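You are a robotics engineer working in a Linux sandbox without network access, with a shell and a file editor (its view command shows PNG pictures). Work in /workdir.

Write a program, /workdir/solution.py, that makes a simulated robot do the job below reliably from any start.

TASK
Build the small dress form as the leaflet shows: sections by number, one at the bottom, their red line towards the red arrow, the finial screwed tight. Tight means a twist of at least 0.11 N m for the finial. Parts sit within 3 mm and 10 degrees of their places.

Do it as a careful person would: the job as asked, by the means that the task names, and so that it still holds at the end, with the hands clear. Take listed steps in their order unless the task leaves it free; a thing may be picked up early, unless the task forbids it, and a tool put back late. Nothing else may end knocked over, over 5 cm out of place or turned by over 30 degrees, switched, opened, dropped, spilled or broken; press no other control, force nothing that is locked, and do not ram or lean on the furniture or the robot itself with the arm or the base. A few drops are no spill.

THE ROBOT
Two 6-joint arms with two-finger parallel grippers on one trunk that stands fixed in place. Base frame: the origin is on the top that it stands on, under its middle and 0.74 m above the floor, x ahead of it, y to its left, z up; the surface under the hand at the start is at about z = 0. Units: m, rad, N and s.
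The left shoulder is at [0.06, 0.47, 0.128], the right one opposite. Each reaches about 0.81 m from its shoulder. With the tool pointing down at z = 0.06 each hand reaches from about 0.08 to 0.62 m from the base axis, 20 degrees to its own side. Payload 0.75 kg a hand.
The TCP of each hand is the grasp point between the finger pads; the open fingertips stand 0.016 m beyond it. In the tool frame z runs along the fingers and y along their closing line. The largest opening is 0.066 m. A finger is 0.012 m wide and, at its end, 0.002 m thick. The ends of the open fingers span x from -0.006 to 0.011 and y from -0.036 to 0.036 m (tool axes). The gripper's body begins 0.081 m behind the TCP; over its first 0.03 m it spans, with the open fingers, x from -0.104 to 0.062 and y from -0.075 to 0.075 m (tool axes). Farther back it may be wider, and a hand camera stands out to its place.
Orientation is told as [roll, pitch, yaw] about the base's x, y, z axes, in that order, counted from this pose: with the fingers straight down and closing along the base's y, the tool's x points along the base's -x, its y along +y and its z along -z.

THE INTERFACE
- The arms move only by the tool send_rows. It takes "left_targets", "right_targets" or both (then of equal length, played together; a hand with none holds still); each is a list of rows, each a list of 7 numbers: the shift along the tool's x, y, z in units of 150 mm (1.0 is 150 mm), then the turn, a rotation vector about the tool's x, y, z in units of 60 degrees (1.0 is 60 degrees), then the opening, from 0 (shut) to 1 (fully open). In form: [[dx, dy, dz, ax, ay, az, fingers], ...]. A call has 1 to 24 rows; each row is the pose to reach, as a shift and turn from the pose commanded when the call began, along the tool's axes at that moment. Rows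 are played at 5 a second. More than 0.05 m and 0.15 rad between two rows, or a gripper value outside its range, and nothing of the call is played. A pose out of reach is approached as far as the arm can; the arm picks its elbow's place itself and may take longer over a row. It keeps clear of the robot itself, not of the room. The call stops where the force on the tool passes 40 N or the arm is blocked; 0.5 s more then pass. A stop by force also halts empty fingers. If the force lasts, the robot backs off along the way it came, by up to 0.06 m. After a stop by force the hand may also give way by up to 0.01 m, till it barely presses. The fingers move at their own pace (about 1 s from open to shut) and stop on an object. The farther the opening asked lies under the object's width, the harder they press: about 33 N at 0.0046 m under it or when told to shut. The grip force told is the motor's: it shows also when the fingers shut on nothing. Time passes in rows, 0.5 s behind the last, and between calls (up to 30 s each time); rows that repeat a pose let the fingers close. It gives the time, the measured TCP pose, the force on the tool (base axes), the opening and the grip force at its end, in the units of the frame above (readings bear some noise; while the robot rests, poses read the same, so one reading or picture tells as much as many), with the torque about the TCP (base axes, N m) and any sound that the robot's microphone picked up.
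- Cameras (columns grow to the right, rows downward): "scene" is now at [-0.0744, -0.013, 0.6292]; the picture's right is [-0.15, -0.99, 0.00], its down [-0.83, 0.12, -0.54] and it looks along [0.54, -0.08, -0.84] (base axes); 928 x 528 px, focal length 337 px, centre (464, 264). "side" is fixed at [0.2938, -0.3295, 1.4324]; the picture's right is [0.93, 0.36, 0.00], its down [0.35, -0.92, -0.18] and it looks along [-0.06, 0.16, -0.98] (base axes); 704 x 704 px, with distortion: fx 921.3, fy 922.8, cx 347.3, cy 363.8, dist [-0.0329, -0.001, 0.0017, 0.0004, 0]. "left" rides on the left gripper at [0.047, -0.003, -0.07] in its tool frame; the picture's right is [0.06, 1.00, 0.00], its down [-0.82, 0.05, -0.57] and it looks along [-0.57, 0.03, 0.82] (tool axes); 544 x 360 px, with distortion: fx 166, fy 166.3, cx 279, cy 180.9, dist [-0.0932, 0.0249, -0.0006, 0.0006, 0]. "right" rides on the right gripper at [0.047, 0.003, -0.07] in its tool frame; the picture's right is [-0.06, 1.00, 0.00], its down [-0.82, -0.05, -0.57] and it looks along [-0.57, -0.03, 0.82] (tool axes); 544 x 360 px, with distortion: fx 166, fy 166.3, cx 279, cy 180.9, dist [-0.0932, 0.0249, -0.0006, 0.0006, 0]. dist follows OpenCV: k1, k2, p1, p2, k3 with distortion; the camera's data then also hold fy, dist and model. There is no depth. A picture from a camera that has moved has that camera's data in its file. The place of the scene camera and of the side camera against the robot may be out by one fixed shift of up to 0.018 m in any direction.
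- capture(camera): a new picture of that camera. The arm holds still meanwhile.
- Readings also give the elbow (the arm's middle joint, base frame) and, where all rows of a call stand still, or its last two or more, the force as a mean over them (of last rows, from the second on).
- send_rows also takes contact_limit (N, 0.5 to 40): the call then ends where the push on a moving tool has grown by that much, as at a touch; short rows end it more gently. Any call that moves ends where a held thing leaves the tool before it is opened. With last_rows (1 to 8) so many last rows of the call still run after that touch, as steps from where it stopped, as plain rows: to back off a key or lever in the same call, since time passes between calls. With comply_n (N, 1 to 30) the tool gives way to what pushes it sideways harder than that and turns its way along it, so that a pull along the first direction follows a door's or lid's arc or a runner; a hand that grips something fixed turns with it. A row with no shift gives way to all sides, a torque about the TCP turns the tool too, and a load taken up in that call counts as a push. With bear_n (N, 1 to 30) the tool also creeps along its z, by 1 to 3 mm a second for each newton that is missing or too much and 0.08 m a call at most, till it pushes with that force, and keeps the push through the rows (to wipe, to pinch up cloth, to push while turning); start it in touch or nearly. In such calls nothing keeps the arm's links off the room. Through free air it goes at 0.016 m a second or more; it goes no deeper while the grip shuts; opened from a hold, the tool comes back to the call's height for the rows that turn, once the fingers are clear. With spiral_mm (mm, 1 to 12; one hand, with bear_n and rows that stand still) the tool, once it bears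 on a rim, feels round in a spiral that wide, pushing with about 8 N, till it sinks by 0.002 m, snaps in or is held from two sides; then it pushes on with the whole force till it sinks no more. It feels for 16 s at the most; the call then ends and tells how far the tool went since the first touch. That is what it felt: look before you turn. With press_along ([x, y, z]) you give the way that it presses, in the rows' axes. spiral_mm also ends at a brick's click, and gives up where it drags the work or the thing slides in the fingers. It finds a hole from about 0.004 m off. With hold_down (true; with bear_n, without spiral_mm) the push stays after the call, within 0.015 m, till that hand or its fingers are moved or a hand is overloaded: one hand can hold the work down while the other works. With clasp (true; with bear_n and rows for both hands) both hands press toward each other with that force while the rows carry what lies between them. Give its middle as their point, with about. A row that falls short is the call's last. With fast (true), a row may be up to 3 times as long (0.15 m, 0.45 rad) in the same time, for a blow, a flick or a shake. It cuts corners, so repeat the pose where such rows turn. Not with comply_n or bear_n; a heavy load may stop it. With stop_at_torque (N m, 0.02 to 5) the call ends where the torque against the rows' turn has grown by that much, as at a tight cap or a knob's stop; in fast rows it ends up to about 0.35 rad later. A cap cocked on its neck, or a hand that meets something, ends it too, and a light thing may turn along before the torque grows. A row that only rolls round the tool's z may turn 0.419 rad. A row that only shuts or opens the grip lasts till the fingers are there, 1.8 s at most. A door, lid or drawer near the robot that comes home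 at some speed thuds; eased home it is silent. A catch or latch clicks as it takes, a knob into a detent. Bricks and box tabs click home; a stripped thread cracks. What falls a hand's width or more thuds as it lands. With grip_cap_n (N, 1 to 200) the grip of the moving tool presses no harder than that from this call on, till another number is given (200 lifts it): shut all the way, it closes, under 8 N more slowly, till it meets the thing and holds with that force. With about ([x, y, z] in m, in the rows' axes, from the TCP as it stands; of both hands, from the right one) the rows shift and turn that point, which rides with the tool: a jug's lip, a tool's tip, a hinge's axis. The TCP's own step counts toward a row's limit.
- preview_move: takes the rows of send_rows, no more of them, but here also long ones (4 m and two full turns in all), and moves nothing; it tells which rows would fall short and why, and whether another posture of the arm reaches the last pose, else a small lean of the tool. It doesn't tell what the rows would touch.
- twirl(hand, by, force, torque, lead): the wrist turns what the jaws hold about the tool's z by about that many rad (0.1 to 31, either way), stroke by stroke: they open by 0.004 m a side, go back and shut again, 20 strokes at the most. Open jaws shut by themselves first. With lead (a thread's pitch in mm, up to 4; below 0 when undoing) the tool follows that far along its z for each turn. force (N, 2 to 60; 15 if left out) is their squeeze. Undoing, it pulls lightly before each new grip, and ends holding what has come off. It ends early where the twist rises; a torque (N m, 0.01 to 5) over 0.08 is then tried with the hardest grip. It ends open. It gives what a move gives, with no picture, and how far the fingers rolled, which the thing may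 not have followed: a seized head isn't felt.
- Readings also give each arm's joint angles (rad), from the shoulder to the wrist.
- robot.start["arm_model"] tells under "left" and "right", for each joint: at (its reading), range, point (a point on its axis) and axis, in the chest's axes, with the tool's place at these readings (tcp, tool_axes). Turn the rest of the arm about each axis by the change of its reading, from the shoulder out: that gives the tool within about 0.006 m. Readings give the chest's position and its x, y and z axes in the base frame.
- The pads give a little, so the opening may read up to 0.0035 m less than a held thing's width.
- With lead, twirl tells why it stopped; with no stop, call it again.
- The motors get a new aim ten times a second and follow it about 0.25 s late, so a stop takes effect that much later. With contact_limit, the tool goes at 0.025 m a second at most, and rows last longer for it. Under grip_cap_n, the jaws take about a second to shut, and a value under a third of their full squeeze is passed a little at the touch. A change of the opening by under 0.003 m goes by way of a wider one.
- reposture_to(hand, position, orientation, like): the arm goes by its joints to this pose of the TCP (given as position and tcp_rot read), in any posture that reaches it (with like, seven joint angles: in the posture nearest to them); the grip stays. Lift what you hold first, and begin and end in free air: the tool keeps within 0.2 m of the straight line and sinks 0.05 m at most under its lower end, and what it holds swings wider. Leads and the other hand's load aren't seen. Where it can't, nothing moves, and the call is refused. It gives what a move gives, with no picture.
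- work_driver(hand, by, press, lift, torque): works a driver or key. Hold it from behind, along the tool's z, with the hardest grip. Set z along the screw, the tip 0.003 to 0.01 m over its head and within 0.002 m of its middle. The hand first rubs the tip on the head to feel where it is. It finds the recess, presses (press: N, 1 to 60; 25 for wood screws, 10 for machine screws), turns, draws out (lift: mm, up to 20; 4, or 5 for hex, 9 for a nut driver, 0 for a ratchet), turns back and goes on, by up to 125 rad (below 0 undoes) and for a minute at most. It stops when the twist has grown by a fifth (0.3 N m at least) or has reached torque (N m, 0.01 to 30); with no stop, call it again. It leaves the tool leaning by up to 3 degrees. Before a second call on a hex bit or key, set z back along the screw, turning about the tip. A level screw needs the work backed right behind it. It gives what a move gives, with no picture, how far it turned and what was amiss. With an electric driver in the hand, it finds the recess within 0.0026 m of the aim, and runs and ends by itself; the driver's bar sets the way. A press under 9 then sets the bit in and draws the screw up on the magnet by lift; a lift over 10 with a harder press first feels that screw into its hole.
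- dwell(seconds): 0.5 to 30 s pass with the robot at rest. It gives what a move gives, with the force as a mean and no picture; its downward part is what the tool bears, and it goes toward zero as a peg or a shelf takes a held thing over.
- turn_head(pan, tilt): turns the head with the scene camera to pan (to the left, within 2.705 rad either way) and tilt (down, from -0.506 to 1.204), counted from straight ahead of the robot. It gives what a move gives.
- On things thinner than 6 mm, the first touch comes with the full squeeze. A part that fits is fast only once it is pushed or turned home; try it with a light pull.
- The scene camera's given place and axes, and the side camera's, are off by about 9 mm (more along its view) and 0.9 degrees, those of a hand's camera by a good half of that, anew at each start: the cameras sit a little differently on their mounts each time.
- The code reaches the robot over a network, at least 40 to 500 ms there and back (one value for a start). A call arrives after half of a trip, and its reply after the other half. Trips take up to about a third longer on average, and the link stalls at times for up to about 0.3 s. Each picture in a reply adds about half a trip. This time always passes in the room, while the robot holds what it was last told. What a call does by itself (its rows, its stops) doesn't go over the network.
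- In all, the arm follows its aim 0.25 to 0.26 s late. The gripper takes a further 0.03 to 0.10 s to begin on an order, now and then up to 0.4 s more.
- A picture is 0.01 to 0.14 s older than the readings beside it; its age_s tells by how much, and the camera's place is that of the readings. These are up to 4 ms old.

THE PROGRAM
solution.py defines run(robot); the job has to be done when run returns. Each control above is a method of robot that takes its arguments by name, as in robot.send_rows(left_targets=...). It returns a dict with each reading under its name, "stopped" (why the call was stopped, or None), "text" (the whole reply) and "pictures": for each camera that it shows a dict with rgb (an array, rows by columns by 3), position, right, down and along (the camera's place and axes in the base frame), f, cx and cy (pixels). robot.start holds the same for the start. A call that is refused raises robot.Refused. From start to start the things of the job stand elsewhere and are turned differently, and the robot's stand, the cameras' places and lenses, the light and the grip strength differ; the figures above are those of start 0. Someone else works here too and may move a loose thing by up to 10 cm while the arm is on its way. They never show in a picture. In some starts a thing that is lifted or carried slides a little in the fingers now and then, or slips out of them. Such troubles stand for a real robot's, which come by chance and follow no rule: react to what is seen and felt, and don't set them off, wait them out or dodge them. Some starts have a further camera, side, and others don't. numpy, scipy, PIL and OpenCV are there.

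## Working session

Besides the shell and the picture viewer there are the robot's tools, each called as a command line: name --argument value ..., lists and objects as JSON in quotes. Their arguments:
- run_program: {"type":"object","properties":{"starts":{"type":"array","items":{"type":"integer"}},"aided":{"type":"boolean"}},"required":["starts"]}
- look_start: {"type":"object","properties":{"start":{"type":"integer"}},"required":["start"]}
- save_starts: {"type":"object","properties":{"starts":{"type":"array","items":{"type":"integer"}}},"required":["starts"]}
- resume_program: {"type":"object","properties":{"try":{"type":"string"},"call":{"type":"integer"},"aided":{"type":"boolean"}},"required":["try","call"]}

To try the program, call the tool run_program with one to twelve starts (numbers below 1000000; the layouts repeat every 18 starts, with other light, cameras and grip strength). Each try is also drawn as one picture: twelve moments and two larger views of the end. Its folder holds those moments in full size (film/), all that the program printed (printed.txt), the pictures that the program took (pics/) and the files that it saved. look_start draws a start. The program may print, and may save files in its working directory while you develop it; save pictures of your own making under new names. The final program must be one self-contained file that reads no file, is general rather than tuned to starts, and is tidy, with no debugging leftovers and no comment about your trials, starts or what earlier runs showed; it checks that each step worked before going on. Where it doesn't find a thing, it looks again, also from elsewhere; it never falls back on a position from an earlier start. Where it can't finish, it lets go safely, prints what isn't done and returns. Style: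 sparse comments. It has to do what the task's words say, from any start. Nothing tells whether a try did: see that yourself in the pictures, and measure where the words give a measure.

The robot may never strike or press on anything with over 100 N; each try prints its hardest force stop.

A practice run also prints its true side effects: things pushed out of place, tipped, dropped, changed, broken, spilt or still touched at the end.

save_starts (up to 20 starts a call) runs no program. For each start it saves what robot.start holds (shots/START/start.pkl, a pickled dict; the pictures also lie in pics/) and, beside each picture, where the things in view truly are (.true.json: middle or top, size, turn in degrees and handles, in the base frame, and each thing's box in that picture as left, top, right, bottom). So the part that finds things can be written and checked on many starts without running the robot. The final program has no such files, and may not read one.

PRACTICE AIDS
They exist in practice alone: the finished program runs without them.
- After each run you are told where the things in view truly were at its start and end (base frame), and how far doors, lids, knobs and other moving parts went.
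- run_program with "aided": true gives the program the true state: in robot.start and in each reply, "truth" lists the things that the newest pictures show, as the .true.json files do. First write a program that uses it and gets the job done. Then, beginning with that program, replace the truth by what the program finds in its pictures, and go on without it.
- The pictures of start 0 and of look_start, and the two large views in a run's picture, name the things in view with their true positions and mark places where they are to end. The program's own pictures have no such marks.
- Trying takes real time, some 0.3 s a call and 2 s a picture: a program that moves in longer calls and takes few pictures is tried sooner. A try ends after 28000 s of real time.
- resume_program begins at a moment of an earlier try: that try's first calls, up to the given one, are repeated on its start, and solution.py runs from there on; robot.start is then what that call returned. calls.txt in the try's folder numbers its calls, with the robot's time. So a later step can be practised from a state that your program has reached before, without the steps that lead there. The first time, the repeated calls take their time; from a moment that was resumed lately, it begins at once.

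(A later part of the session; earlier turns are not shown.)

```bash
cd /workdir && cat src/base.py src/dbg.py src/arm.py src/kit.py
```

```text
"""Builds the dress form: pole, spacer, sections one to seven, neck piece, finial.

All places are in the board's frame: origin on the table under the board's middle, x ahead, z up.
The grid on the board calibrates the cameras and, through them, the arms.
"""
import contextlib
import itertools

import cv2
import numpy as np
from scipy import ndimage
from scipy.spatial.transform import Rotation

X, Y, Z = np.eye(3)
DEG = np.pi / 180
DOWN = np.diag([-1.0, 1.0, -1.0])
MAT = 0.009
BOARD = np.array([0.14, 0.43])
GRID = 0.05
MAT_COLOUR = np.array([96.0, 120.0, 97.0])


class Trouble(Exception):
    """A step did not work."""


class Stopped(Trouble):
    """A move ended early."""


class Lost(Trouble):
    """Trying again would not help."""


def rot(vector):
    return Rotation.from_rotvec(vector).as_matrix()


def rotvec(matrix):
    return Rotation.from_matrix(matrix).as_rotvec()


def norm(v):
    return np.linalg.norm(v, axis=-1)


def unit(v):
    return v / np.maximum(norm(v), 1e-12)[..., None]


def dot(a, b):
    return (a * b).sum(-1)


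def wrap(value, period=2 * np.pi):
    return (value + period / 2) % period - period / 2


def ramp(value, low, high):
    return np.clip((value - low) / (high - low), 0, 1)


def blur(image, size):
    return cv2.GaussianBlur(image.astype(np.float32), (0, 0), size)


class Pose:
    def __init__(self, p=(0, 0, 0), R=np.eye(3)):
        self.p, self.R = np.array(p, float), np.array(R, float)

    def __matmul__(self, other):
        return Pose(self(other.p), self.R @ other.R)

    def __call__(self, points):
        return np.asarray(points) @ self.R.T + self.p

    def __add__(self, step):
        """Shifted by three numbers, and turned about its own origin by three more."""
        return Pose(self.p + step[:3], rot(step[3:]) @ self.R if len(step) > 3 else self.R)

    def __sub__(self, other):
        return np.r_[self.p - other.p, rotvec(self.R @ other.R.T)]

    @property
    def inv(self):
        return Pose(-self.p @ self.R, self.R.T)

    @property
    def yaw(self):
        return np.arctan2(self.R[1, 0], self.R[0, 0])

    @property
    def tilt(self):
        return np.arccos(np.clip(self.R[2, 2], -1, 1))


def upright(p, yaw=0.0):
    return Pose(p, rot(Z * yaw))


def tool(p, heading, lean=0.0):
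    """A hand pose whose fingers point down, swung towards the heading by the lean."""
    return Pose(p, rot(Z * heading) @ rot(-Y * lean) @ DOWN)


class View:
    """A picture with its camera; the colours are balanced on the green mat."""

    def __init__(self, picture, gains=None):
        self.raw = np.asarray(picture['rgb'])[..., :3].astype(np.float32)
        smooth = blur(self.raw, 1)
        lit = (smooth[..., 1] > 25) & (smooth.max(2) < 245)
        greenness = lambda balance: lit * (np.log(smooth * balance + 8) @ [-1.2, 2, -0.8])
        if gains is None:
            gains = MAT_COLOUR / np.median(smooth[greenness(1) >= np.percentile(greenness(1), 94)], axis=0)
        for _ in range(2):
            green = greenness(gains) > 0.3
            if green.sum() > 12000:
                gains = MAT_COLOUR / np.median(smooth[green], axis=0)
        self.green = cv2.morphologyEx(green.astype(np.uint8), cv2.MORPH_CLOSE, np.ones((5, 5), np.uint8))
        self.gains, self.rgb = gains, (self.raw * gains).astype(np.float32)
        axes = np.array([picture['right'], picture['down'], picture['along']]).T
        self.told = Pose(picture['position'], rot(rotvec(axes)))
        self.pose = self.told
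        self.focal = np.array([picture['f'], picture.get('fy', picture['f'])])
        self.centre = np.array([picture['cx'], picture['cy']]) - 0.5
        self.dist = np.array(picture.get('dist', np.zeros(5)), float)

    def distortion(self, x, y):
        k1, k2, p1, p2, k3 = self.dist
        r = np.minimum(x * x + y * y, 6)
        return (1 + r * (k1 + r * (k2 + r * k3)),
                2 * p1 * x * y + p2 * (r + 2 * x * x), p1 * (r + 2 * y * y) + 2 * p2 * x * y)

    def project(self, points):
        q = (points - self.pose.p) @ self.pose.R
        depth = np.maximum(q[..., 2], 0.1 * norm(q) + 1e-9)
        x, y = q[..., 0] / depth, q[..., 1] / depth
        gain, dx, dy = self.distortion(x, y)
        return np.stack([x * gain + dx, y * gain + dy], -1) * self.focal + self.centre

    def rays(self, pixels):
        """Directions in the camera's axes."""
        u, v = np.moveaxis((pixels - self.centre) / self.focal, -1, 0)
        x, y = u, v
        for _ in range(24):
            gain, dx, dy = self.distortion(x, y)
            x, y = (x + (u - dx) / gain) / 2, (y + (v - dy) / gain) / 2
        return np.stack([x, y, np.ones_like(x)], -1)

    def on_level(self, pixels, height):
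        rays = self.rays(np.asarray(pixels, float)) @ self.pose.R.T
        return self.pose.p + rays * ((height - self.pose.p[2]) / np.minimum(rays[..., 2], -1e-3))[..., None]


def grid_points(view):
    """Rays to the mat's lines, the axis that each line fixes, metres per pixel across it, and a weight."""
    mat = cv2.erode(view.green, np.ones((7, 7), np.uint8), borderValue=0)
    gy, gx = np.gradient(cv2.GaussianBlur(np.log(view.rgb.mean(2) + 10), (0, 0), 1.1))
    (xy, xx), yy = np.gradient(gx), np.gradient(gy, axis=0)
    curve = np.hypot((xx - yy) / 2, xy) - (xx + yy) / 2
    on = (mat > 0) & (curve > 0.008)
    angle = 0.5 * np.arctan2(2 * xy[on], (xx - yy)[on]) + np.pi / 2
    across = np.c_[np.cos(angle), np.sin(angle)]
    offset = across * (0.8 * dot(np.c_[gx[on], gy[on]], across) / curve[on])[:, None]
    pixels = np.argwhere(on)[:, ::-1] + offset
    places = view.on_level(pixels, MAT)
    along = np.abs(view.on_level(pixels + across[:, ::-1] * [1, -1], MAT) - places)[:, :2]
    axis = along.argmin(1)
    scale = np.abs(view.on_level(pixels + across, MAT) - places)[np.arange(len(axis)), axis] + 1e-5
    keep = ((np.abs(offset).max(1, initial=0) < 0.52) & (along.min(1, initial=1) < 0.4 * scale) & (scale < 0.004)
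            & (norm(places - view.pose.p) < max(0.5, 1.5 * view.pose.p[2])))
    return view.rays(pixels[keep]), axis[keep], scale[keep], np.minimum(curve[on][keep] / 0.02, 1)


def fit_grid(view, search=0.0):
    """The camera's pose from the mat's grid, with its information matrix, or None."""
    rays, axis, scale, weight = grid_points(view)
    if min(np.sum(axis == 0), np.sum(axis == 1)) < 30:
        return None
    origin = np.array([GRID / 2, 0])
    index = np.arange(len(axis))

    def refine(pose):
        for width in (5, 4, 3, 2, 1.5, 1, 1, 0.7, 0.7):
            way = rays @ pose.R.T
            way = way * ((MAT - pose.p[2]) / np.minimum(way[:, 2], -1e-3))[:, None]
            miss = wrap((pose.p + way)[index, axis] - origin[axis], GRID) / scale
            normal = np.eye(3)[axis] - np.outer(way[index, axis] / way[:, 2], Z)
            slope = np.c_[normal, np.cross(way, normal)] / scale[:, None]
            trust = weight / (1 + (miss / width) ** 2) ** 2
            information = slope.T @ (slope * trust[:, None])
            pose = pose + np.linalg.solve(information + np.diag([1e4] * 3 + [1e2] * 3), -slope.T @ (trust * miss))
        return weight[np.abs(miss) < 0.8].sum() / weight.sum(), pose, information

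    starts = [view.pose]
    if search:
        some = np.argsort(scale)[:len(axis) * 4 // 5:max(1, len(axis) // 400)]
        turns = rot(list(itertools.product(np.arange(-search, search + 1e-6, 2 * DEG), repeat=3))) @ view.pose.R
        way = np.einsum('kij,nj->kni', turns, rays[some])
        run = np.where(axis[some] == 0, way[..., 0], way[..., 1]) / np.maximum(-way[..., 2], 1e-3)
        found = []
        for rise in np.linspace(-0.016, 0.016, 5):
            place = run * (view.pose.p[2] + rise - MAT) + (view.pose.p[:2] - origin)[axis[some]]
            phase = (np.exp(2j * np.pi / GRID * place) * weight[some]) @ np.eye(2)[axis[some]]
            strength = np.abs(phase).sum(1)
            for k in np.argsort(-strength)[:2]:
                shift = np.r_[-np.angle(phase[k]) * GRID / (2 * np.pi), rise]
                found.append((strength[k], Pose(view.pose.p + shift, turns[k])))
        starts += [pose for _, pose in sorted(found, key=lambda f: -f[0])[:4]]
    share, pose, information = max(map(refine, starts), key=lambda f: f[0])
    pose.p[:2] = view.pose.p[:2] + wrap(pose.p[:2] - view.pose.p[:2], GRID)
    return (pose, information) if share > 0.65 else None


def fit_board(view):
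    """As fit_grid, for a camera that may be out by a whole square: the board's outline settles which."""
    fit = fit_grid(view, 8 * DEG)
    if fit is None:
        return None
    guess, view.pose = view.pose, fit[0]
    lit = view.rgb[::3, ::3].max(2) > 60
    places = view.on_level(np.argwhere(lit)[:, ::-1] * 3, MAT)[:, :2]
    green = view.green[::3, ::3][lit] > 0

    def misfit(shift):
        inside = (np.abs(places + shift[:2]) < BOARD).all(1)
        return 5 * np.sum(green & ~inside) + np.sum(inside & ~green) + (norm(fit[0].p + shift - guess.p) / 0.005) ** 2

    shifts = [np.array([i, j, 0]) * GRID for i in (-1, 0, 1) for j in (-1, 0, 1)]
    return fit[0] + min(shifts, key=misfit), fit[1]


def find_board(view):
    """The rough pose of the robot's base in the board's frame, or None."""
    green = cv2.morphologyEx(view.green, cv2.MORPH_OPEN, np.ones((5, 5), np.uint8))
    labels, count = ndimage.label(cv2.dilate(green, np.ones((25, 25), np.uint8)))
    found = []
    for k in range(1, count + 1):
        places = view.on_level(np.argwhere((labels == k) & (green > 0))[::3, ::-1], MAT)[:, :2]
        middle, size, angle = cv2.minAreaRect(places.astype(np.float32))
        if size[0] > size[1]:
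            size, angle = size[::-1], angle + 90
        found.append((norm(np.array(size) - 2 * BOARD), upright([*middle, 0], wrap(angle * DEG, np.pi)).inv))
    error, base = min(found, key=lambda f: f[0], default=(1, None))
    return base if error < 0.12 else None
import pickle, time
LOG = {'views': [], 'moves': []}
TRUTH = {}
CLOCK = [0, 0]
def fmt(d):
    d = np.asarray(d, float)
    return '[' + ' '.join('%.1f' % x for x in d[:3] * 1e3) + (' | ' + ' '.join('%.1f' % x for x in d[3:] / DEG) if len(d) > 3 else '') + ']'
def fp(p):
    return 'None' if p is None else fmt(p.p) + ' yaw %.1f tilt %.1f' % (p.yaw / DEG, p.tilt / DEG)
def note(*a):
    print('%4d %5.0fs v%d' % (CLOCK[1], CLOCK[0], len(LOG['views'])), *a)
def truth(name):
    k = [n for n in TRUTH if name in n]
    if not k: return None
    t = TRUTH[k[0]]; b = TRUTH['dress form kit board']
    W = upright([*b['centre'][:2], 0], (b['yaw'] + 90) * DEG).inv
    P = W @ upright(t['centre'], t['yaw'] * DEG); P.t = t['tilt']
    return P
def ft(name):
    t = truth(name)
    return '' if t is None else '(true %s yaw %.0f tilt %d)' % (fmt(t.p), t.yaw / DEG, t.t)
class Spy:
    def __init__(s, robot):
        s.r = robot; s.start = robot.start; s.Refused = robot.Refused; s.see(robot.start)
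    def see(s, r):
        for t in r.get('truth') or []: TRUTH[t['name']] = t
        if 'clock' in r: CLOCK[0] = r['clock']
    def __getattr__(s, n):
        def f(**k):
            CLOCK[1] += 1
            r = getattr(s.r, n)(**k); s.see(r)
            extra = [l for l in r['text'].split('\n') if not l.startswith(('clock', 'left_', 'right_', 'chest', 'head', 'taken', 'stops so far', 'left joints', 'right joints')) and 'every row is in reach' not in l]
            if extra: note('   >>', n, {a: b for a, b in k.items() if 'targets' not in a}, ' / '.join(extra))
            return r
        return f
def keep_view(name, view, arm=None, fit=None):
    d = dict(name=name, call=CLOCK[1], png=cv2.imencode('.png', view.raw.astype(np.uint8))[1], pose=(view.pose.p, view.pose.R), focal=view.focal, centre=view.centre, dist=view.dist, gains=view.gains, truth=dict(TRUTH),
             fit=fit and (fit[0].p, fit[0].R, fit[1]))
    if arm: d.update(read=(arm.read.p, arm.read.R), aim=(arm.aim.p, arm.aim.R), tcp=(arm.pose.p, arm.pose.R), eye=(arm.eye.p, arm.eye.R), mount=(arm.mount.p, arm.mount.R), gap=arm.gap, force=arm.force, torque=arm.torque, base=(arm.base.p, arm.base.R))
    LOG['views'].append(d)
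def keep_move(arm, options):
    LOG['moves'].append(dict(name=arm.name, call=CLOCK[1], t=CLOCK[0], read=(arm.read.p, arm.read.R), aim=(arm.aim.p, arm.aim.R), q=arm.joints(arm.read), qa=arm.joints(arm.aim), force=arm.force, torque=arm.torque, gap=arm.gap, options=options))
def state(arm, *a):
    note(arm.name, *a, 'at', fmt(arm.pose.p), 'lag', fmt(arm.read - arm.aim), 'F', arm.force, 'T', arm.torque, 'gap %.1f' % (arm.gap * 1e3))
def dump():
    pickle.dump(LOG, open('log.pkl', 'wb'))
TN = {'pole': 'pole', 'spacer': 'spacer', 'neck piece': 'neck', 'finial': 'finial', **{f'section {k + 1}': n for k, n in enumerate('thigh hip belly waist rib bust shoulder'.split())}}
def true_pose(part):
    P = truth(TN[part.name])
    return P and P @ Pose([0, -part.hold[1], 0])

def plain(o, parts):
    if isinstance(o, Pose): return ('Pose', o.p, o.R)
    if isinstance(o, Part): return ('Part', parts.index(o))
    if isinstance(o, (list, tuple)): return ('L' if isinstance(o, list) else 'T', [plain(x, parts) for x in o])
    if isinstance(o, (View, Arm, Spy)): return ('V', None)
    return ('V', o.copy() if isinstance(o, np.ndarray) else o)
def unplain(o, parts):
    if o[0] == 'Pose': return Pose(o[1], o[2])
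    if o[0] == 'Part': return parts[o[1]]
    if o[0] in 'LT': return (list if o[0] == 'L' else tuple)(unplain(x, parts) for x in o[1])
    return o[1]
def checkpoint(job, label):
    f = lambda o, skip: {k: plain(v, job.parts) for k, v in vars(o).items() if k not in skip}
    start = {k: v for k, v in job.robot.start.items() if k != 'pictures'}
    LOG.setdefault('cp', {})[CLOCK[1]] = dict(label=label, job=f(job, ('robot', 'arms', 'parts')), arms=[f(a, ('robot', 'reply')) for a in job.arms], poses=plain([p.pose for p in job.parts], job.parts), truth=dict(TRUTH), clock=list(CLOCK), start=start)
    note('CHECKPOINT', label)
def restore(robot, cp):
    job = Job(robot)
    new = dict(TRUTH); TRUTH.update(cp['truth']); TRUTH.update(new); CLOCK[1] = cp['clock'][1]
    for k, v in cp['job'].items(): setattr(job, k, unplain(v, job.parts))
    for p, pose in zip(job.parts, unplain(cp['poses'], job.parts)): p.pose = pose
    job.arms = []
    for d in cp['arms']:
        a = Arm.__new__(Arm); a.robot = robot
        for k, v in d.items(): setattr(a, k, unplain(v, job.parts))
        job.arms.append(a)
    return job

def fe(part, pose, sign=1):
    T = truth(TN[part.name])
    if pose is None: return 'None'
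    if T is None: return fp(pose) if sign > 0 else ''
    d = pose(part.hold * Y) - T.p
    return '<%.1f %.1f %.1f%s t%.0f/%d>' % (*(d * 1e3 * sign), ' y%.0f' % (sign * wrap(pose.yaw - T.yaw) / DEG) if part.digit else '', pose.tilt / DEG, T.t)
def fault(job, where, arm, part): pass
OPEN = 0.066
PAD = Pose([0.0035, 0, 0.008])
DEAD_BAND = np.array([2, 9, 6, 3, 3, 3]) / 1000


class Arm:
    """One arm: its kinematics, its calibration against the board, and its moves."""
< truncated lines 340-433 >
...(self):
        return self.load is not None and 0.8 * self.load.width - 0.002 < self.gap < self.load.width + 0.002

    @property
    def eye(self):
        """The camera in the tool's frame."""
        return self.mount + self.errors[:6] * np.repeat([0.004, 0.007], 3)

    def look(self, picture=None, unsure=False):
        """A view from the hand; where it shows the grid, the calibration learns from it."""
        view = View(picture or self.robot.capture(camera=self.name)['pictures'][self.name], self.gains)
        self.gains = view.gains
        self.local = self.read.p, np.zeros(6)
        view.pose = self.pose @ self.eye
        unsure = unsure or not self.moments.any()
        fit = fit_board(view) if unsure else fit_grid(view, 2 * DEG)
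        view.fitted = fit is not None and (unsure or norm(fit[0].p - view.pose.p) < 0.015)
        if view.fitted:
            if norm(fit[0].p - view.pose.p) > 0.7 * GRID:
                note('RESET', self.name, self.moments.any())  #D
                self.evidence, self.moments = np.eye(len(self.errors)), 0 * self.errors
            doubt = np.linalg.inv(fit[1] + np.eye(6))
            play = np.diag([0.0007] * 3 + [0.003] * 3) ** 2
            slope = self.sensitivity(self.read, (self.read @ self.mount).p)
            weighted = slope.T @ np.linalg.inv(doubt + play)
            surprise = fit[0] - self.pose @ self.eye
            self.moments += weighted @ (surprise + slope @ self.errors)
            self.evidence += weighted @ slope
            self.errors = np.linalg.solve(self.evidence, self.moments)
            rest = play @ np.linalg.solve(doubt + play, fit[0] - self.pose @ self.eye)
            self.local = self.read.p, (self.pose @ self.eye + rest) @ self.eye.inv - self.pose
            note(self.name, 'look', fmt(surprise), 'rest', fmt(rest))  #D
        view.pose = self.pose @ self.eye
        keep_view(self.name, view, self, fit)  #D
        return view

    def steer_by(self, view, part):
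        """Where the grid is out of sight, a part seen from elsewhere tells where the hand is."""
        quality, seen = fit_edges([(view, part.outline)], part.pose, [0.005, 0.005, 0.003, 0, 0, 0])
        if quality > 0.4:
            self.local = self.read.p, part.pose - seen
            view.pose = self.pose @ self.eye
            note('steer by %.2f' % quality, fmt(self.local[1]))  #D

    def rows(self, aims):
        rows, turn = [], np.zeros(3)
        for aim in aims:
            step = self.aim.inv @ aim
            short = rotvec(step.R)
            turn = min(short, short - 2 * np.pi * unit(short), key=lambda way: norm(way - turn))
            rows.append([*map(float, np.r_[step.p / 0.15, turn / (60 * DEG), self.opening])])
        return {f'{self.name}_targets': rows}

    def poses(self, q):
        _, _, places, _, axes = self.chain(q)
        return list(map(Pose, places, axes))

    def send(self, aims, **options):
        step = aims[0] - self.aim
        if norm(step[:3]) > 0.045 or norm(step[3:]) > 0.14:
            aims = [self.aim + step / 2, *aims]
        for first in range(0, len(aims), 24):
            batch = aims[first:first + 24]
            try:
                self.take(self.robot.send_rows(**self.rows(batch), **options))
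            except self.robot.Refused as refusal:
                self.relax()
                raise Trouble(f'a move was refused ({refusal})')
            self.aim = batch[-1]
            keep_move(self, options)  #D
            if self.reply['stopped'] or 'out of reach' in self.reply['text']:
                self.aim, self.lead = self.read, np.zeros(6)
                raise Stopped(f'the {self.name} arm stopped short ({self.reply["stopped"] or "out of reach"})')

    def follow(self, path, rest=3, free=True, **options):
        """Moves through joint sets, the aim leading each joint by its friction's dead band."""
        at, aims = self.joints(self.read), []
        for q in path:
            moves = np.abs(q - at) > 0.002
            self.lead = np.where(moves, np.sign(q - at) * DEAD_BAND, self.lead)
            at = np.where(moves, q, at)
            aims.append(q + self.lead)
        self.send(self.poses(aims + aims[-1:] * rest), **options)
        if free:
            self.relax()

    def relax(self):
        """In free air, what is left between aim and reading is sag, and later moves keep it."""
        self.aim = self.poses([self.joints(self.read) + self.lead])[0]

    def path(self, poses, speed):
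        at, path = self.read, []
        for pose in poses:
            step = self.reading_for(pose) - at
            count = int(max(norm(step[:3]) / (0.2 * speed), norm(step[3:]) / 0.1)) + 1
            path += [self.joints(at + step * (k + 1) / count) for k in range(count)]
            at = at + step
        return path

    def line(self, *poses, speed=0.1, **options):
        self.follow(self.path(poses, speed), **options)

    def settle(self, pose, within=0.001, frame=Pose(), way=-Z):
        """Comes at a pose anew, every joint turning as it will further along the way, till a frame of the hand is there."""
        self.relax()
        for _ in range(4):
            miss = pose - self.pose @ frame
            if norm(np.cross(miss[:3], way)) < within and abs(miss[:3] @ way) < 0.0025 and norm(miss[3:]) < DEG:
                break
            goal = (pose + np.clip(-0.3 * miss, -0.0004, 0.0004)) @ frame.inv
            q, onward = [self.joints(self.reading_for(goal + way * gone)) for gone in (0, 0.01)]
            back = q - onward - np.sign(onward - q) * DEAD_BAND
            self.follow([q + back * share for share in (1, 1, 0.7, 0.4, 0.15, 0)])
            note(self.name, '  settle', _, fmt(miss), '->', fmt(pose - self.pose @ frame))  #D

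    def sweep(self, route, **options):
        self.follow(self.spaced(route), **options)

    def reaches(self, route, poses):
        """Whether the robot would play a route and some poses after it without meeting itself."""
        path = self.spaced(route)
        aims = self.poses(path[::-len(path) // 16][::-1]) + [self.reading_for(pose) for pose in poses]
        return f'{self.name} hand would fall short' not in self.robot.preview_move(**self.rows(aims))['text']

    def spaced(self, route):
        q = np.vstack([np.linspace(a, b, 400) for a, b in zip(route, route[1:])])
        _, _, places, _, axes = self.chain(q)
        turns = norm(rotvec(axes[1:] @ axes[:-1].transpose(0, 2, 1)))
        cost = np.r_[0, np.cumsum(np.maximum(norm(np.diff(places, axis=0)) / 0.033, turns / 0.1))]
        stops = np.linspace(0, cost[-1], int(cost[-1]) + 2)[1:]
        return q[np.searchsorted(cost, stops - 1e-9)]

    def grip(self, width, **options):
        self.opening = float(np.clip(width / OPEN, 0, 1))
        with contextlib.suppress(Stopped):
            self.send([self.aim] * 2, **options)
POLE, HOLDER, FOOT, SOCKET = 0.247, 0.035, 0.034, 0.023
PITCH, THREAD = 0.001, 0.006
WOOD, CLOTH, BROWN, HOLE, INK, PLAIN = range(6)
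DIGITS = {
    1: [(12.8, 4.2), (18, 6.9), (18, -6.9), (12.5, -6.9), (22.8, -6.9)],
    2: [(12.7, 3.6), (14.2, 5.9), (17.2, 6.4), (20.2, 5.4), (20.9, 2.9), (18.7, -0.6), (14.7, -3.6), (12.7, -7),
        (22.2, -7)],
    3: [(12.8, 4.4), (17.1, 6.6), (20.8, 4.7), (19.8, 1.2), (15.8, 0.2), (20.3, -1), (21.1, -4.3), (17.3, -6.6),
        (12.5, -4.3)],
    4: [(23.8, -3.4), (12.5, -3.4), (20.3, 7.3), (20.3, -7.5)],
    5: [(21.6, 6.5), (13.8, 6.5), (13.3, 0.2), (17.8, 1.4), (21.1, -0.8), (20.8, -4.8), (17.1, -6.5), (12.8, -4.3)],
    6: [(21.7, 4.5), (18.3, 6.6), (14.5, 4.2), (13.7, -1.8), (15.5, -6), (19, -6.6), (21.7, -3.8), (20.8, 0.2),
        (18, 1), (14.5, -0.8)],
    7: [(8.2, 2.4), (14.2, 2.4), (10.5, -2.6)],
}


def trace(corners, count):
    """Evenly spaced points along a line of corners, with their tangents."""
    corners = np.array(corners, float)
    gone = np.r_[0, np.cumsum(norm(np.diff(corners, axis=0)))]
    at = (np.arange(count) + 0.5) * gone[-1] / count
    index = np.searchsorted(gone, at) - 1
    tangents = unit(np.diff(corners, axis=0))[index]
    return corners[index] + tangents * (at - gone[index])[:, None], tangents


def square(half, centre, count):
    return trace([centre + [x * half, y * half, 0] for x, y in ((1, 1), (-1, 1), (-1, -1), (1, -1), (1, 1))], count)


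def edges(eye, groups):
    """An outline as points, tangents and kinds, from groups of (points, tangents, a point inside, kind)."""
    return (np.vstack([points for points, *_ in groups]),
            np.vstack([t * np.sign(dot(np.cross(t, p - inner), eye - p))[:, None] for p, t, inner, _ in groups]),
            np.concatenate([np.full(len(points), kind) for points, *_, kind in groups]))


class Part:
    """A piece of the kit, with its origin half way up its hole and its red line towards -y.

    Its rings are (height, half length, back, front) or (height, radius), in mm.
    """

    def __init__(self, name, side, rings, digit=None, bore=0, hold=13, squeeze=200):
        self.name, self.side, self.digit, self.bore, self.squeeze = name, side, digit, bore / 1000, squeeze
        self.rings = np.array([ring + ring[-1:] * (4 - len(ring)) for ring in rings]) / 1000
        self.height = self.rings[-1, 0]
        self.reach, back, front = self.rings[:, 1:].max(0)
        self.width = back + front
        self.gap = np.clip(self.width + 0.02, 0.045, OPEN)
        self.hold = np.array([0, (back - front) / 2, hold / 1000 - self.height / 2])
        self.mark = Z * self.height / 2 * bool(digit)
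        angle = np.linspace(0, 2 * np.pi, 48, endpoint=False)
        self.circle = np.c_[np.cos(angle), np.sin(angle), 0 * angle]
        x, y, _ = self.circle.T / np.linalg.norm(self.circle, 2.4 if digit else 2, axis=1)
        self.mesh = np.array([np.c_[x * half, y * np.where(y > 0, back, front), 0 * x + z - self.height / 2]
                              for z, half, back, front in self.rings])
        self.cloud = self.mesh[[0, len(rings) // 2, -1], ::4].reshape(-1, 3)
        self.pose, self.last_seen, self.views, self.mirages = None, None, [], []

    def found_at(self, pose):
        """Where both ends look alike, a lying part counts as toppled from where it stood, or off the board."""
        last = self.last_seen or Pose([*np.clip(pose.p[:2], 0.02 - BOARD, BOARD - 0.02), 0])
        upward = Z + (last.R[:, 2] if last.tilt > 0.8 else unit((pose.p - last.p) * [1, 1, 0]))
        self.pose = self.last_seen = pose @ Pose(R=DOWN) if self.bore and pose.R[:, 2] @ upward < 0 else pose

    def outline(self, eye):
        mesh, top = self.mesh, Z * self.height / 2
        around = unit(np.roll(mesh, -1, 1) - np.roll(mesh, 1, 1))
        up = np.diff(mesh, axis=0)
        facing = dot(np.cross(around[1:] + around[:-1], up), eye - mesh[1:]) > 0
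        seen = np.vstack([np.full(48, eye[2] < -top[2]), facing, np.full(48, eye[2] > top[2])])
        rims = seen[1:] != seen[:-1]
        flanks = facing & ~(np.roll(facing, 1, 1) & np.roll(facing, -1, 1))
        groups = [(*trace([p, p + step], int(norm(step) / self.reach * 7) + 1), 0 * top, self.side)
                  for p, step in zip(mesh[:-1][flanks], up[flanks])]
        if eye[2] > top[2] and self.digit:
            rims[-1] = False
            digit = [top + [x / 1000, y / 1000, 0] for x, y in DIGITS[self.digit]]
            groups += [(mesh[-1], around[-1], top, WOOD), (*square(0.006, top, 24), top, HOLE),
                       (*trace(digit, 30), top, INK)]
        if (abs(eye[2]) if self.bore else -eye[2]) > top[2] + 0.2 * norm(eye) and not self.digit:
            end, centre = (-1, top) if eye[2] > 0 else (0, -top)
            groups.append((mesh[end][~rims[end]], around[end][~rims[end]], centre, PLAIN))
            groups += [(self.circle[::2] * self.bore / 2 + centre, around[0, ::2], centre, HOLE)] * bool(self.bore)
        groups.append((mesh[rims], around[rims], 0 * top, self.side))
        return edges(eye, groups)


def kit():
    """The parts in the leaflet's order."""
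    faces = [(40, 28, 25), (42.5, 30.5, 26.7), (39, 26, 25.7), (31, 20, 22), (33, 20.7, 23.5), (38.5, 24, 33.2),
             (42.5, 25, 26), (17.7, 16, 14.5)]
    bulges = {7: [(8, 45, 24, 24), (15, 36, 20, 20)]}
    grips = {5: dict(hold=18), 7: dict(hold=10, squeeze=16)}
    sections = [Part(f'section {k}', CLOTH, [(0, *faces[k - 1]), *bulges.get(k, []), (22, *faces[k])], k,
                     **grips.get(k, {})) for k in DIGITS]
    return [Part('pole', PLAIN, [(0, 5), (POLE * 500, 5), (POLE * 1000, 5)], hold=58),
            Part('spacer', BROWN, [(0, 15), (8, 13.5), (32, 13.5), (40, 15)], bore=16, hold=22), *sections,
            Part('neck piece', CLOTH, [(0, 13.5), (18, 12.5)], bore=15, hold=12),
            Part('finial', BROWN, [(0, 12.7), (11, 11.7), (17, 13.2), (23, 13.5), (28, 11.5), (32, 5)], hold=20)]


def shank(eye, low, high, count=40):
    """The edges of a stretch of the pole; heights count from its lower end."""
    corners = sorted((np.array([x, y, 0]) for x in (-0.005, 0.005) for y in (-0.005, 0.005)),
                     key=lambda c: np.cross(eye, c)[2] / dot(eye[:2] - c[:2], eye[:2]))[::3]
    stud = 0.003 * unit(np.cross(Z, eye))
    groups = []
    for corner, side in zip(corners, (-stud, stud)):
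        line = [corner + (side - corner) * ramp(z, 0.228, 0.236) + Z * z for z in np.linspace(low, high, 60)]
        groups.append((*trace(line, count), Z * low, PLAIN))
    return groups


def pole_edges(low, high):
    def outline(eye):
        across = 0.004 * unit(np.cross(Z, eye))
        lower_end = [(*trace([across, -across], 12), Z, PLAIN)]
        return edges(eye, shank(eye, max(low, 0.003), high) + ([] if low else lower_end))
    return outline


def holder_edges(eye):
    """The block on the board with the pole in it; the origin is the pole's lower end."""
    middle = Z * HOLDER / 2
    faces = [sign * half for half in (0.015 * X, 0.015 * Y, middle) for sign in (1, -1)]
    groups = shank(eye, HOLDER + 0.02, 0.15, 24)
    for seen, unseen in itertools.product(faces, repeat=2):
        if seen @ unseen == 0 and seen @ (eye - middle - seen) > 0 > unseen @ (eye - middle - unseen):
            along = 0.015 * unit(np.cross(seen, unseen))
            groups.append((*trace(middle + seen + unseen + [along, -along], 10), middle, WOOD))
    return edges(eye, groups)


def foot_edges(eye, bare=True):
    """The foot's rim, arrow, socket and boss; the origin is the socket's mouth, and the arrow points along -y."""
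    rim, tangents = trace([[0.068 * np.cos(a), 0.068 * np.sin(a), -0.0325] for a in np.linspace(0, 2 * np.pi, 90)], 48)
    used = rim @ unit(eye * [1, 1, 0]) > -0.03
    arrow = np.array([(-9, -27, -22), (0, -57, -23), (9, -27, -22)]) / 1000
    socket = [(*square(0.0052, 0 * Z, 24), 0 * Z, HOLE), (*square(0.016, 0 * Z, 24), 0 * Z, PLAIN)]
    return edges(eye, [(rim[used], tangents[used], -0.0325 * Z, PLAIN), (*trace(arrow, 24), arrow.mean(0), PLAIN),
                       *socket * bare])
```

```bash
cd /workdir && sed -n 1,105p src/arm.py; cat src/see.py
```

```text
OPEN = 0.066
PAD = Pose([0.0035, 0, 0.008])
DEAD_BAND = np.array([2, 9, 6, 3, 3, 3]) / 1000


class Arm:
    """One arm: its kinematics, its calibration against the board, and its moves."""

    def __init__(self, robot, name, base):
        self.robot, self.name, self.base = robot, name, base
        self.side = 1 if name == 'left' else -1
        model = robot.start['arm_model'][name]
        shoulder, elbow, wrist, tcp = np.array([model['point'][k] for k in (1, 3, 5)] + [model['tcp']])
        self.shoulder = base(shoulder + robot.start['chest position'])
        self.lengths = norm(elbow - shoulder), norm(wrist - elbow), norm(tcp - wrist)
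        self.limits = np.array(model['range'])[[0, 1, 3, 4, 5, 6]]
        outward = unit((wrist - shoulder) * [1, 1, 0])
        self.crook = np.arctan2((elbow - shoulder) @ outward, (elbow - shoulder)[2]) - model['at'][1]
        self.home = tool([*self.shoulder[:2] + [0.24, 0.03 * self.side], 0.22], -self.side * 45 * DEG)
        self.take(robot.start)
        self.aim, self.lead = self.read, np.zeros(6)
        self.opening = 1.0
        self.load = self.in_hand = self.first_gap = None
        self.mount = self.read.inv @ base @ View(robot.start['pictures'][name]).told
        self.evidence = np.eye(self.sensitivity(self.read, self.read.p).shape[1])
        self.moments = np.zeros(len(self.evidence))
        self.errors = np.zeros(len(self.evidence))
        self.local = self.read.p, np.zeros(6)
        self.gains = None

    def take(self, reply):
        get = lambda key: np.array(reply[f'{self.name}_{key}'], float)
        self.read = self.base @ Pose(get('position'), Rotation.from_euler('xyz', get('tcp_rot')).as_matrix() @ DOWN)
        self.force, self.torque, self.gap = get('force'), get('torque'), float(get('finger_gap'))
        self.reply = reply

    def chain(self, q):
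        """Elbow, wrist, TCP, the forearm's axes and the tool's axes, for one or many joint sets."""
        q = np.asarray(q)
        upper = Rotation.from_euler('ZY', np.stack([q[..., 0], q[..., 1] + self.crook], -1))
        fore = Rotation.from_euler('ZY', np.stack([q[..., 0], q[..., 1] + q[..., 2]], -1))
        hand = fore * Rotation.from_euler('ZYZ', q[..., 3:])
        elbow = self.shoulder + upper.apply(Z * self.lengths[0])
        wrist = elbow + fore.apply(Z * self.lengths[1])
        return elbow, wrist, wrist + hand.apply(Z * self.lengths[2]), fore.as_matrix(), hand.as_matrix()

    def joints(self, pose):
        a, b, c = self.lengths
        way = pose.p - c * pose.R[:, 2] - self.shoulder
        bend = np.arccos(np.clip((way @ way - a * a - b * b) / (2 * a * b), -1, 1))
        rise = np.arctan2(norm(way[:2]), way[2]) - np.arctan2(b * np.sin(bend), a + b * np.cos(bend))
        heading = np.arctan2(way[1], way[0])
        m = (rot(Z * heading) @ rot(Y * (rise + bend))).T @ pose.R
        return np.array([heading, rise - self.crook, bend + self.crook, np.arctan2(m[1, 2], m[0, 2]),
                         np.arccos(np.clip(m[2, 2], -1, 1)), np.arctan2(m[2, 1], -m[2, 0])])

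    def slack(self, read):
        """How far the joints stay from their ends and from straight, in radians."""
        q = self.joints(read)
        return min((q - self.limits[:, 0]).min(), (self.limits[:, 1] - q).min(), q[2] - self.crook - 0.25, q[4] - 0.2)

    def axes(self, q):
        elbow, wrist, _, fore, hand = self.chain(q)
        bend = fore @ rot(Z * q[3])[:, 1]
        return (np.array([self.shoulder, self.shoulder, elbow, wrist, wrist, wrist]),
                np.array([Z, fore[:, 1], fore[:, 1], fore[:, 2], bend, hand[:, 2]]))

    def sensitivity(self, read, point):
        """How the camera's mount, the base, joint offsets and sag each shift and turn a point of the hand."""
        at, axes = self.axes(self.joints(read))
        jacobian = np.c_[np.cross(axes, point - at), axes].T
        masses = (at[2], 0.9, 2), (at[3], 0.6, 3), ((at[3] + read.p) / 2, 0.7, 5)
        load = sum(dot(np.cross(c - at, -9.8 * m * Z), axes) * (np.arange(6) < n) for c, m, n in masses)
        return np.c_[np.kron(np.diag([0.004, 0.007]), read.R), np.eye(6)[:, :3] * [0.02, 0.02, 0.0005],
                     0.035 * jacobian, 0.004 * (jacobian * load)[:, 1:5]]

    def true_for(self, read):
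        place, rest = self.local
        near = np.exp(-(norm(read.p - place) / 0.15) ** 2)
        return read + (self.sensitivity(read, read.p)[:, 6:] @ self.errors[6:] + near * rest)

    def reading_for(self, pose):
        read = pose
        for _ in range(2):
            read = read + (pose - self.true_for(read))
        return read

    @property
    def pose(self):
        return self.true_for(self.read)

    @property
    def parked(self):
        return norm(self.pose.p - self.home.p) < 0.05

    @property
    def held(self):
        return self.pose @ self.in_hand

    @property
    def holding(self):
        return self.load is not None and 0.8 * self.load.width - 0.002 < self.gap < self.load.width + 0.002

    @property
    def eye(self):
def sample(image, pixels):
    pixels = np.asarray(pixels, np.float32)
    values = cv2.remap(image, pixels.reshape(-1, pixels.shape[-2], 2), None, cv2.INTER_CUBIC)
    return np.maximum(values, 0).reshape(pixels.shape[:-1] + image.shape[2:])


def contrast(a, b):
    """From 0 to 1, how much two colours differ."""
    change = np.log((a + 40) / (b + 40))
    size = norm(2.5 * change - 1.5 * change.mean(-1, keepdims=True))
    return size / (size + 0.3)


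def likeness(view, colours):
    """How much the colours are like the wood, the cloth and the brown of the parts, allowing for over-exposure."""
    r, g, b = np.moveaxis(np.log(colours + 8), -1, 0)
    clipped = ramp(colours / view.gains, 238, 250)
    r = r + clipped[..., 0] * np.maximum(g + 0.6 * (g - b) - r, 0)
    red, warm = colours[..., 0], r - b
    return np.array([ramp(warm + 0.3 * clipped[..., 1], 0.42, 0.56) * ramp(red, 60, 100) * ramp(r - g, 0.5, 0.36),
                     ramp(warm, 0.37, 0.3) * ramp(r - g, -0.1, -0.03) * ramp(warm + red / 1200, 0.1, 0.18),
                     np.maximum(ramp(warm, 0.2, 0.45) * ramp(red, 110, 80), ramp(warm - 1.55 * (g - b), 0.04, 0.08))])


def evidence(view, pose, outline, reach, count):
    """How much an edge of the right kind shows at shifts of up to reach metres across each point of an outline."""
    points, tangents, kinds = outline(pose.inv(view.pose.p))
    pixels = view.project(pose(points))
    across = unit(view.project(pose(points + 1e-4 * tangents)) - pixels)[:, ::-1] * [1, -1]
    zoom = view.focal[0] / np.median(norm(pose(points) - view.pose.p))
    shifts = np.linspace(-reach, reach, count) * zoom
    deep = max(1.7, 0.0025 * zoom)
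    far_in, near_in, on, near_out, far_out = [sample(view.rgb, pixels[:, None] + across[:, None] * (shifts + k)[:, None])
                                              for k in (-deep, -0.9, 0, 0.9, deep)]
    table = contrast(near_in, near_out)
    for kind in set(kinds):
        mine = kinds == kind
        inside, outside = far_in[mine], far_out[mine]
        if kind <= BROWN:
            table[mine] *= (0.25 + 0.75 * likeness(view, inside)[kind]) * (1 - 0.6 * likeness(view, outside)[kind])
        elif kind == HOLE:
            table[mine] *= near_in[mine, :, 0] < near_out[mine, :, 0]
        elif kind == INK:
            darker = np.log((np.sqrt(inside * outside)[..., 0] + 20) / (on[mine, :, 0] + 20))
            table[mine] = darker / (np.abs(darker) + 0.25)
    return table * (np.minimum(far_in, far_out).sum(-1) > 0), points, across / (shifts[1] - shifts[0])


def fit_edges(sights, pose, spread, scopes=(1.0, 0.4)):
    """Moves a model till its edges lie on those of the pictures; gives how well it fits, and the pose.

    A sight is a view and the function that gives the model's outline.
    """
    random = np.random.default_rng(0)
    first, spread = pose, np.array(spread, float)
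    for scope in scopes:
        tables, slopes = [], []
        for view, outline in sights:
            table, points, across = evidence(view, pose, outline, scope * (0.004 + 2.5 * max(*spread[:3], 0.002)), 101)
            shifted = np.array([view.project((pose + step / 100)(points)) for step in np.diag(spread)])
            slopes.append(100 * dot(shifted - view.project(pose(points)), across))
            tables.append(table)
        table, slope = np.vstack(tables), np.hstack(slopes)
        table[:, [0, -1]] = 0
        moved = (pose - first) / np.maximum(spread, 1e-3)
        middle, cover = np.zeros(6), np.eye(6) * scope ** 2
        for _ in range(16):
            steps = random.multivariate_normal(middle, cover, 400)
            fits = table[np.arange(len(table)), np.clip(steps @ slope + 50.5, 0, 100).astype(int)].mean(1)
            fits -= 0.002 * norm(steps + moved) ** 2
            best = steps[np.argsort(-fits)[:24]]
            middle, cover = best.mean(0), 0.2 * cover + 0.8 * (best - middle).T @ (best - middle) / len(best)
        pose = pose + middle * spread
    return fits.max(), pose


def rough_fit(sights, pose, reach):
    return np.mean([evidence(view, pose, outline, reach, 5)[0].max(1).mean() for view, outline in sights])


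def fit_held(sights, pose, spread, pad, step):
    """As fit_edges, for a thing between the finger pads, where it may have slid, or swung about the closing line."""
    slides = np.linspace(-0.012, 0.012, 5)
    poses = [pad @ Pose([x, 0, z], rot(Y * swing * DEG)) @ pad.inv @ pose
             for swing in range(-60, 61, step) for x in slides for z in slides]
    poses.sort(key=lambda other: -rough_fit(sights, other, 0.003))
    kept = fit_edges(sights, pose, spread)
    slipped = max((fit_edges(sights, other, spread) for other in poses[:4]), key=lambda fit: fit[0])
    return slipped if slipped[0] > kept[0] + 0.02 else kept


def peaks(view, level, strength):
    """The places on a level where a function of the picture, seen from above in steps of 2 mm, is strongest."""
    places = np.stack(np.meshgrid(np.arange(-0.4, 0.4, 0.002), np.arange(-0.7, 0.7, 0.002), [level]), -1)[:, :, 0]
    value = strength(sample(view.rgb, view.project(places)))
    found = (value == ndimage.maximum_filter(value, 21)) & (value > 0.3)
    found &= norm(places - view.pose.p) < 3 * view.pose.p[2] + 0.1
    middles = []
    for row, column in np.argwhere(found)[np.argsort(-value[found])]:
        near = np.s_[max(row - 16, 0):row + 17, max(column - 16, 0):column + 17]
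        labels = ndimage.label(value[near] > 0.7 * value[row, column])[0]
        middles.append(places[near][labels == labels[min(row, 16), min(column, 16)]].mean(0))
    return middles


def find_fixture(view, outline, turn, poses):
    """The best of some rough upright poses of an outline, fitted, or None."""
    poses = sorted(poses, key=lambda pose: -rough_fit([(view, outline)], pose, 0.003))
    fits = [fit_edges([(view, outline)], pose, [0.004, 0.004, 0, 0, 0, turn]) for pose in poses[:4]]
    quality, pose = max(fits, key=lambda fit: fit[0], default=(0, None))
    LOG['q'] = [f[0] for f in fits]  #D
    return pose if quality > 0.33 else None


def find_foot(view):
    def arrow(colours):
        red, green = colours[..., 0], colours[..., 1]
        return blur(ramp(red / (green + 8), 1.45, 1.85) * (red > 120), 2) * blur(green < 135, 8)
    return find_fixture(view, foot_edges, 0.1, [upright(spot, yaw * DEG) @ Pose([0, 0.035, 0.022])
                                                for spot in peaks(view, MAT + FOOT - 0.022, arrow)[:4]
                                                for yaw in range(0, 360, 10)])


def find_holder(view):
    def block(colours):
        wood = likeness(view, colours)[WOOD]
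        return 2 * (blur(wood, 4) - blur(wood, 12))
    return find_fixture(view, holder_edges, 0, [upright(spot + [x, y, -HOLDER / 2])
                                                for spot in peaks(view, MAT + HOLDER / 2, block) if floor(spot)
                                                for x in np.linspace(-0.012, 0.012, 5) for y in (-0.005, 0, 0.005)])


def find_leaflet(view, brightness):
    """The ends of the leaflet's lower edge, or None."""
    white = (blur(view.raw, 1) > np.minimum(brightness / view.gains, 248)).all(2).astype(np.uint8)
    labels, count = ndimage.label(cv2.morphologyEx(white, cv2.MORPH_CLOSE, np.ones((9, 9), np.uint8)))
    sizes = np.bincount(labels.ravel(), white.ravel())
    if sizes.max() < 3000:
        return None
    places = view.on_level(np.argwhere(labels == sizes.argmax())[:, ::-1], 0)
    outward = max(rot(np.outer(np.arange(-15, 16) * DEG, Z))[:, :, 0],
                  key=lambda way: np.sum(places @ way < (places @ way).min() + 0.01))
    edge = places[places @ outward < (places @ outward).min() + 0.015]
    ends = edge[[edge[:, 1].argmin(), edge[:, 1].argmax()]] - 0.01 * outward
    return list(ends) if 0.4 < norm(ends[1] - ends[0]) < 0.47 else None


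def spots(view, part):
    """Places, on a level through the part, where a picture may show a part of its sort."""
    def holed(colours):
        red = colours[..., 0] + 10
        dark = 1 - blur(red, 1.6) / cv2.morphologyEx(red, cv2.MORPH_CLOSE, np.ones((11, 11)))
        return 2.5 * dark * blur(likeness(view, colours)[WOOD if part.digit else CLOTH] * (red > 110), 4)

    def lump(colours):
        like = likeness(view, colours)[part.side] * ramp(colours[..., 0] / (colours[..., 1] + 8), 2.1, 1.7)
        return np.maximum(2 * (blur(like, 4) - blur(like, 12)), 2 * holed(colours) * (part.side == CLOTH))
    return peaks(view, 0.031, holed) if part.digit else peaks(view, 0.02, lump)


def rests(part, axes, eye, spot):
    """The ways in which a part seen at a spot may rest: on the board, on the table, or across the edge."""
    points = part.mesh.reshape(-1, 3) @ axes.T
    depth = -points[:, 2].min()
    axis = np.argmax(np.abs(spot[:2]) - BOARD)
    out = np.eye(3)[axis] * np.sign(spot[axis])
    extent = (points[points[:, 2] < 0.002 - depth] @ out).max()
    slope = MAT / max(extent + max(spot @ out - BOARD[axis], 0.004), 0.015)
    for height, tilt, least, most in ((MAT, 0, -1, 0.005), (0, 0, extent - 0.005, 1),
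                                      (slope * extent, np.arctan(slope), -0.005, extent + 0.003)):
        rest = Pose(Z * (height + depth), rot(np.cross(Z, out) * tilt) @ axes)
        rest += eye + (spot - eye) * (rest(part.mark) - eye)[2] / (spot - eye)[2] - rest(part.mark)
        if least < rest.p @ out - BOARD[axis] < most:
            yield rest


def refit(views, part, pose, doubt):
    """The fit of a resting part near a pose; odd ways of resting count a little less."""
    askew = abs(wrap(pose.tilt, np.pi / 2)) > 3 * DEG
    spread = [doubt, doubt] + ([0.0015, 0.07, 0.07] if askew else [0.0004, 0.008, 0.008]) + [doubt * 40]
    quality, pose = fit_edges([(view, part.outline) for view in views], pose, spread)
    return quality - 0.015 * askew - 0.015 * (pose.tilt > 0.8), pose


def match(views, part, spot, least=0.3):
    """The best fit of a part at a spot of the first view, as (quality, pose)."""
    if part.digit:
        turns = rot(np.outer(np.arange(0, 360, 15) * DEG, Z))
    else:
        turns = [np.eye(3), *rot(np.outer(np.arange(0, 180 if part.bore else 360, 30) * DEG, Z)) @ rot(Y * np.pi / 2)]
    rough = [(rough_fit([(view, part.outline) for view in views], rest, 0.002), rest)
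             for axes in turns for rest in rests(part, axes, views[0].pose.p, spot)]
    poses = [pose for quality, pose in sorted(rough, key=lambda fit: -fit[0]) if quality > least * 0.7]
    chosen = [pose for pose in poses if pose.tilt < 0.8][:3] + [pose for pose in poses if pose.tilt > 0.8][:5]
    return max((refit(views, part, pose, 0.004) for pose in chosen), key=lambda fit: fit[0], default=(0, None))


def find_parts(view, parts, taken):
    """Those of the parts that a picture shows beside some known obstacles, as {part: (quality, pose)}."""
    places, fits, found = {}, [], {}
    for part in parts:
        sort = bool(part.digit), part.side
        if sort not in places:
            places[sort] = [spot for spot in spots(view, part)
                            if distance(np.linspace(spot - 0.004 * Z, view.pose.p, 80)[:40], taken).min() > -0.003][:24]
        fits += [(*match([view], part, spot), part) for spot in places[sort]
                 if sum(norm(spot - mirage) < 0.03 for mirage in part.mirages) < 2]
    LOG['fits'] = [(q, p.p, p.R, part.name) for q, p, part in fits if p]  #D
    for quality, pose, part in sorted(fits, key=lambda fit: -fit[0] - 0.1 * bool(fit[2].digit)):
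        if quality > 0.3 and part not in found and all(
                norm(pose.p - other.p) > 0.45 * (part.width + rival.width) for rival, (_, other) in found.items()):
            found[part] = quality, pose
    return found


def find_strays(view, taken):
    """Obstacles for whatever covers the mat besides the known ones."""
    places = np.array(list(itertools.product(np.linspace(-0.13, 0.13, 19), np.linspace(-0.42, 0.42, 59), [MAT])))
    places = places[sample(blur(1 - view.green, 2), view.project(places)) > 0.9]
    sight = np.linspace(places, view.pose.p, 160)[:80]
    return [post(place, place, 0.01, 0.035) for place in places[distance(sight, taken).min(0) > 0.005]]
```

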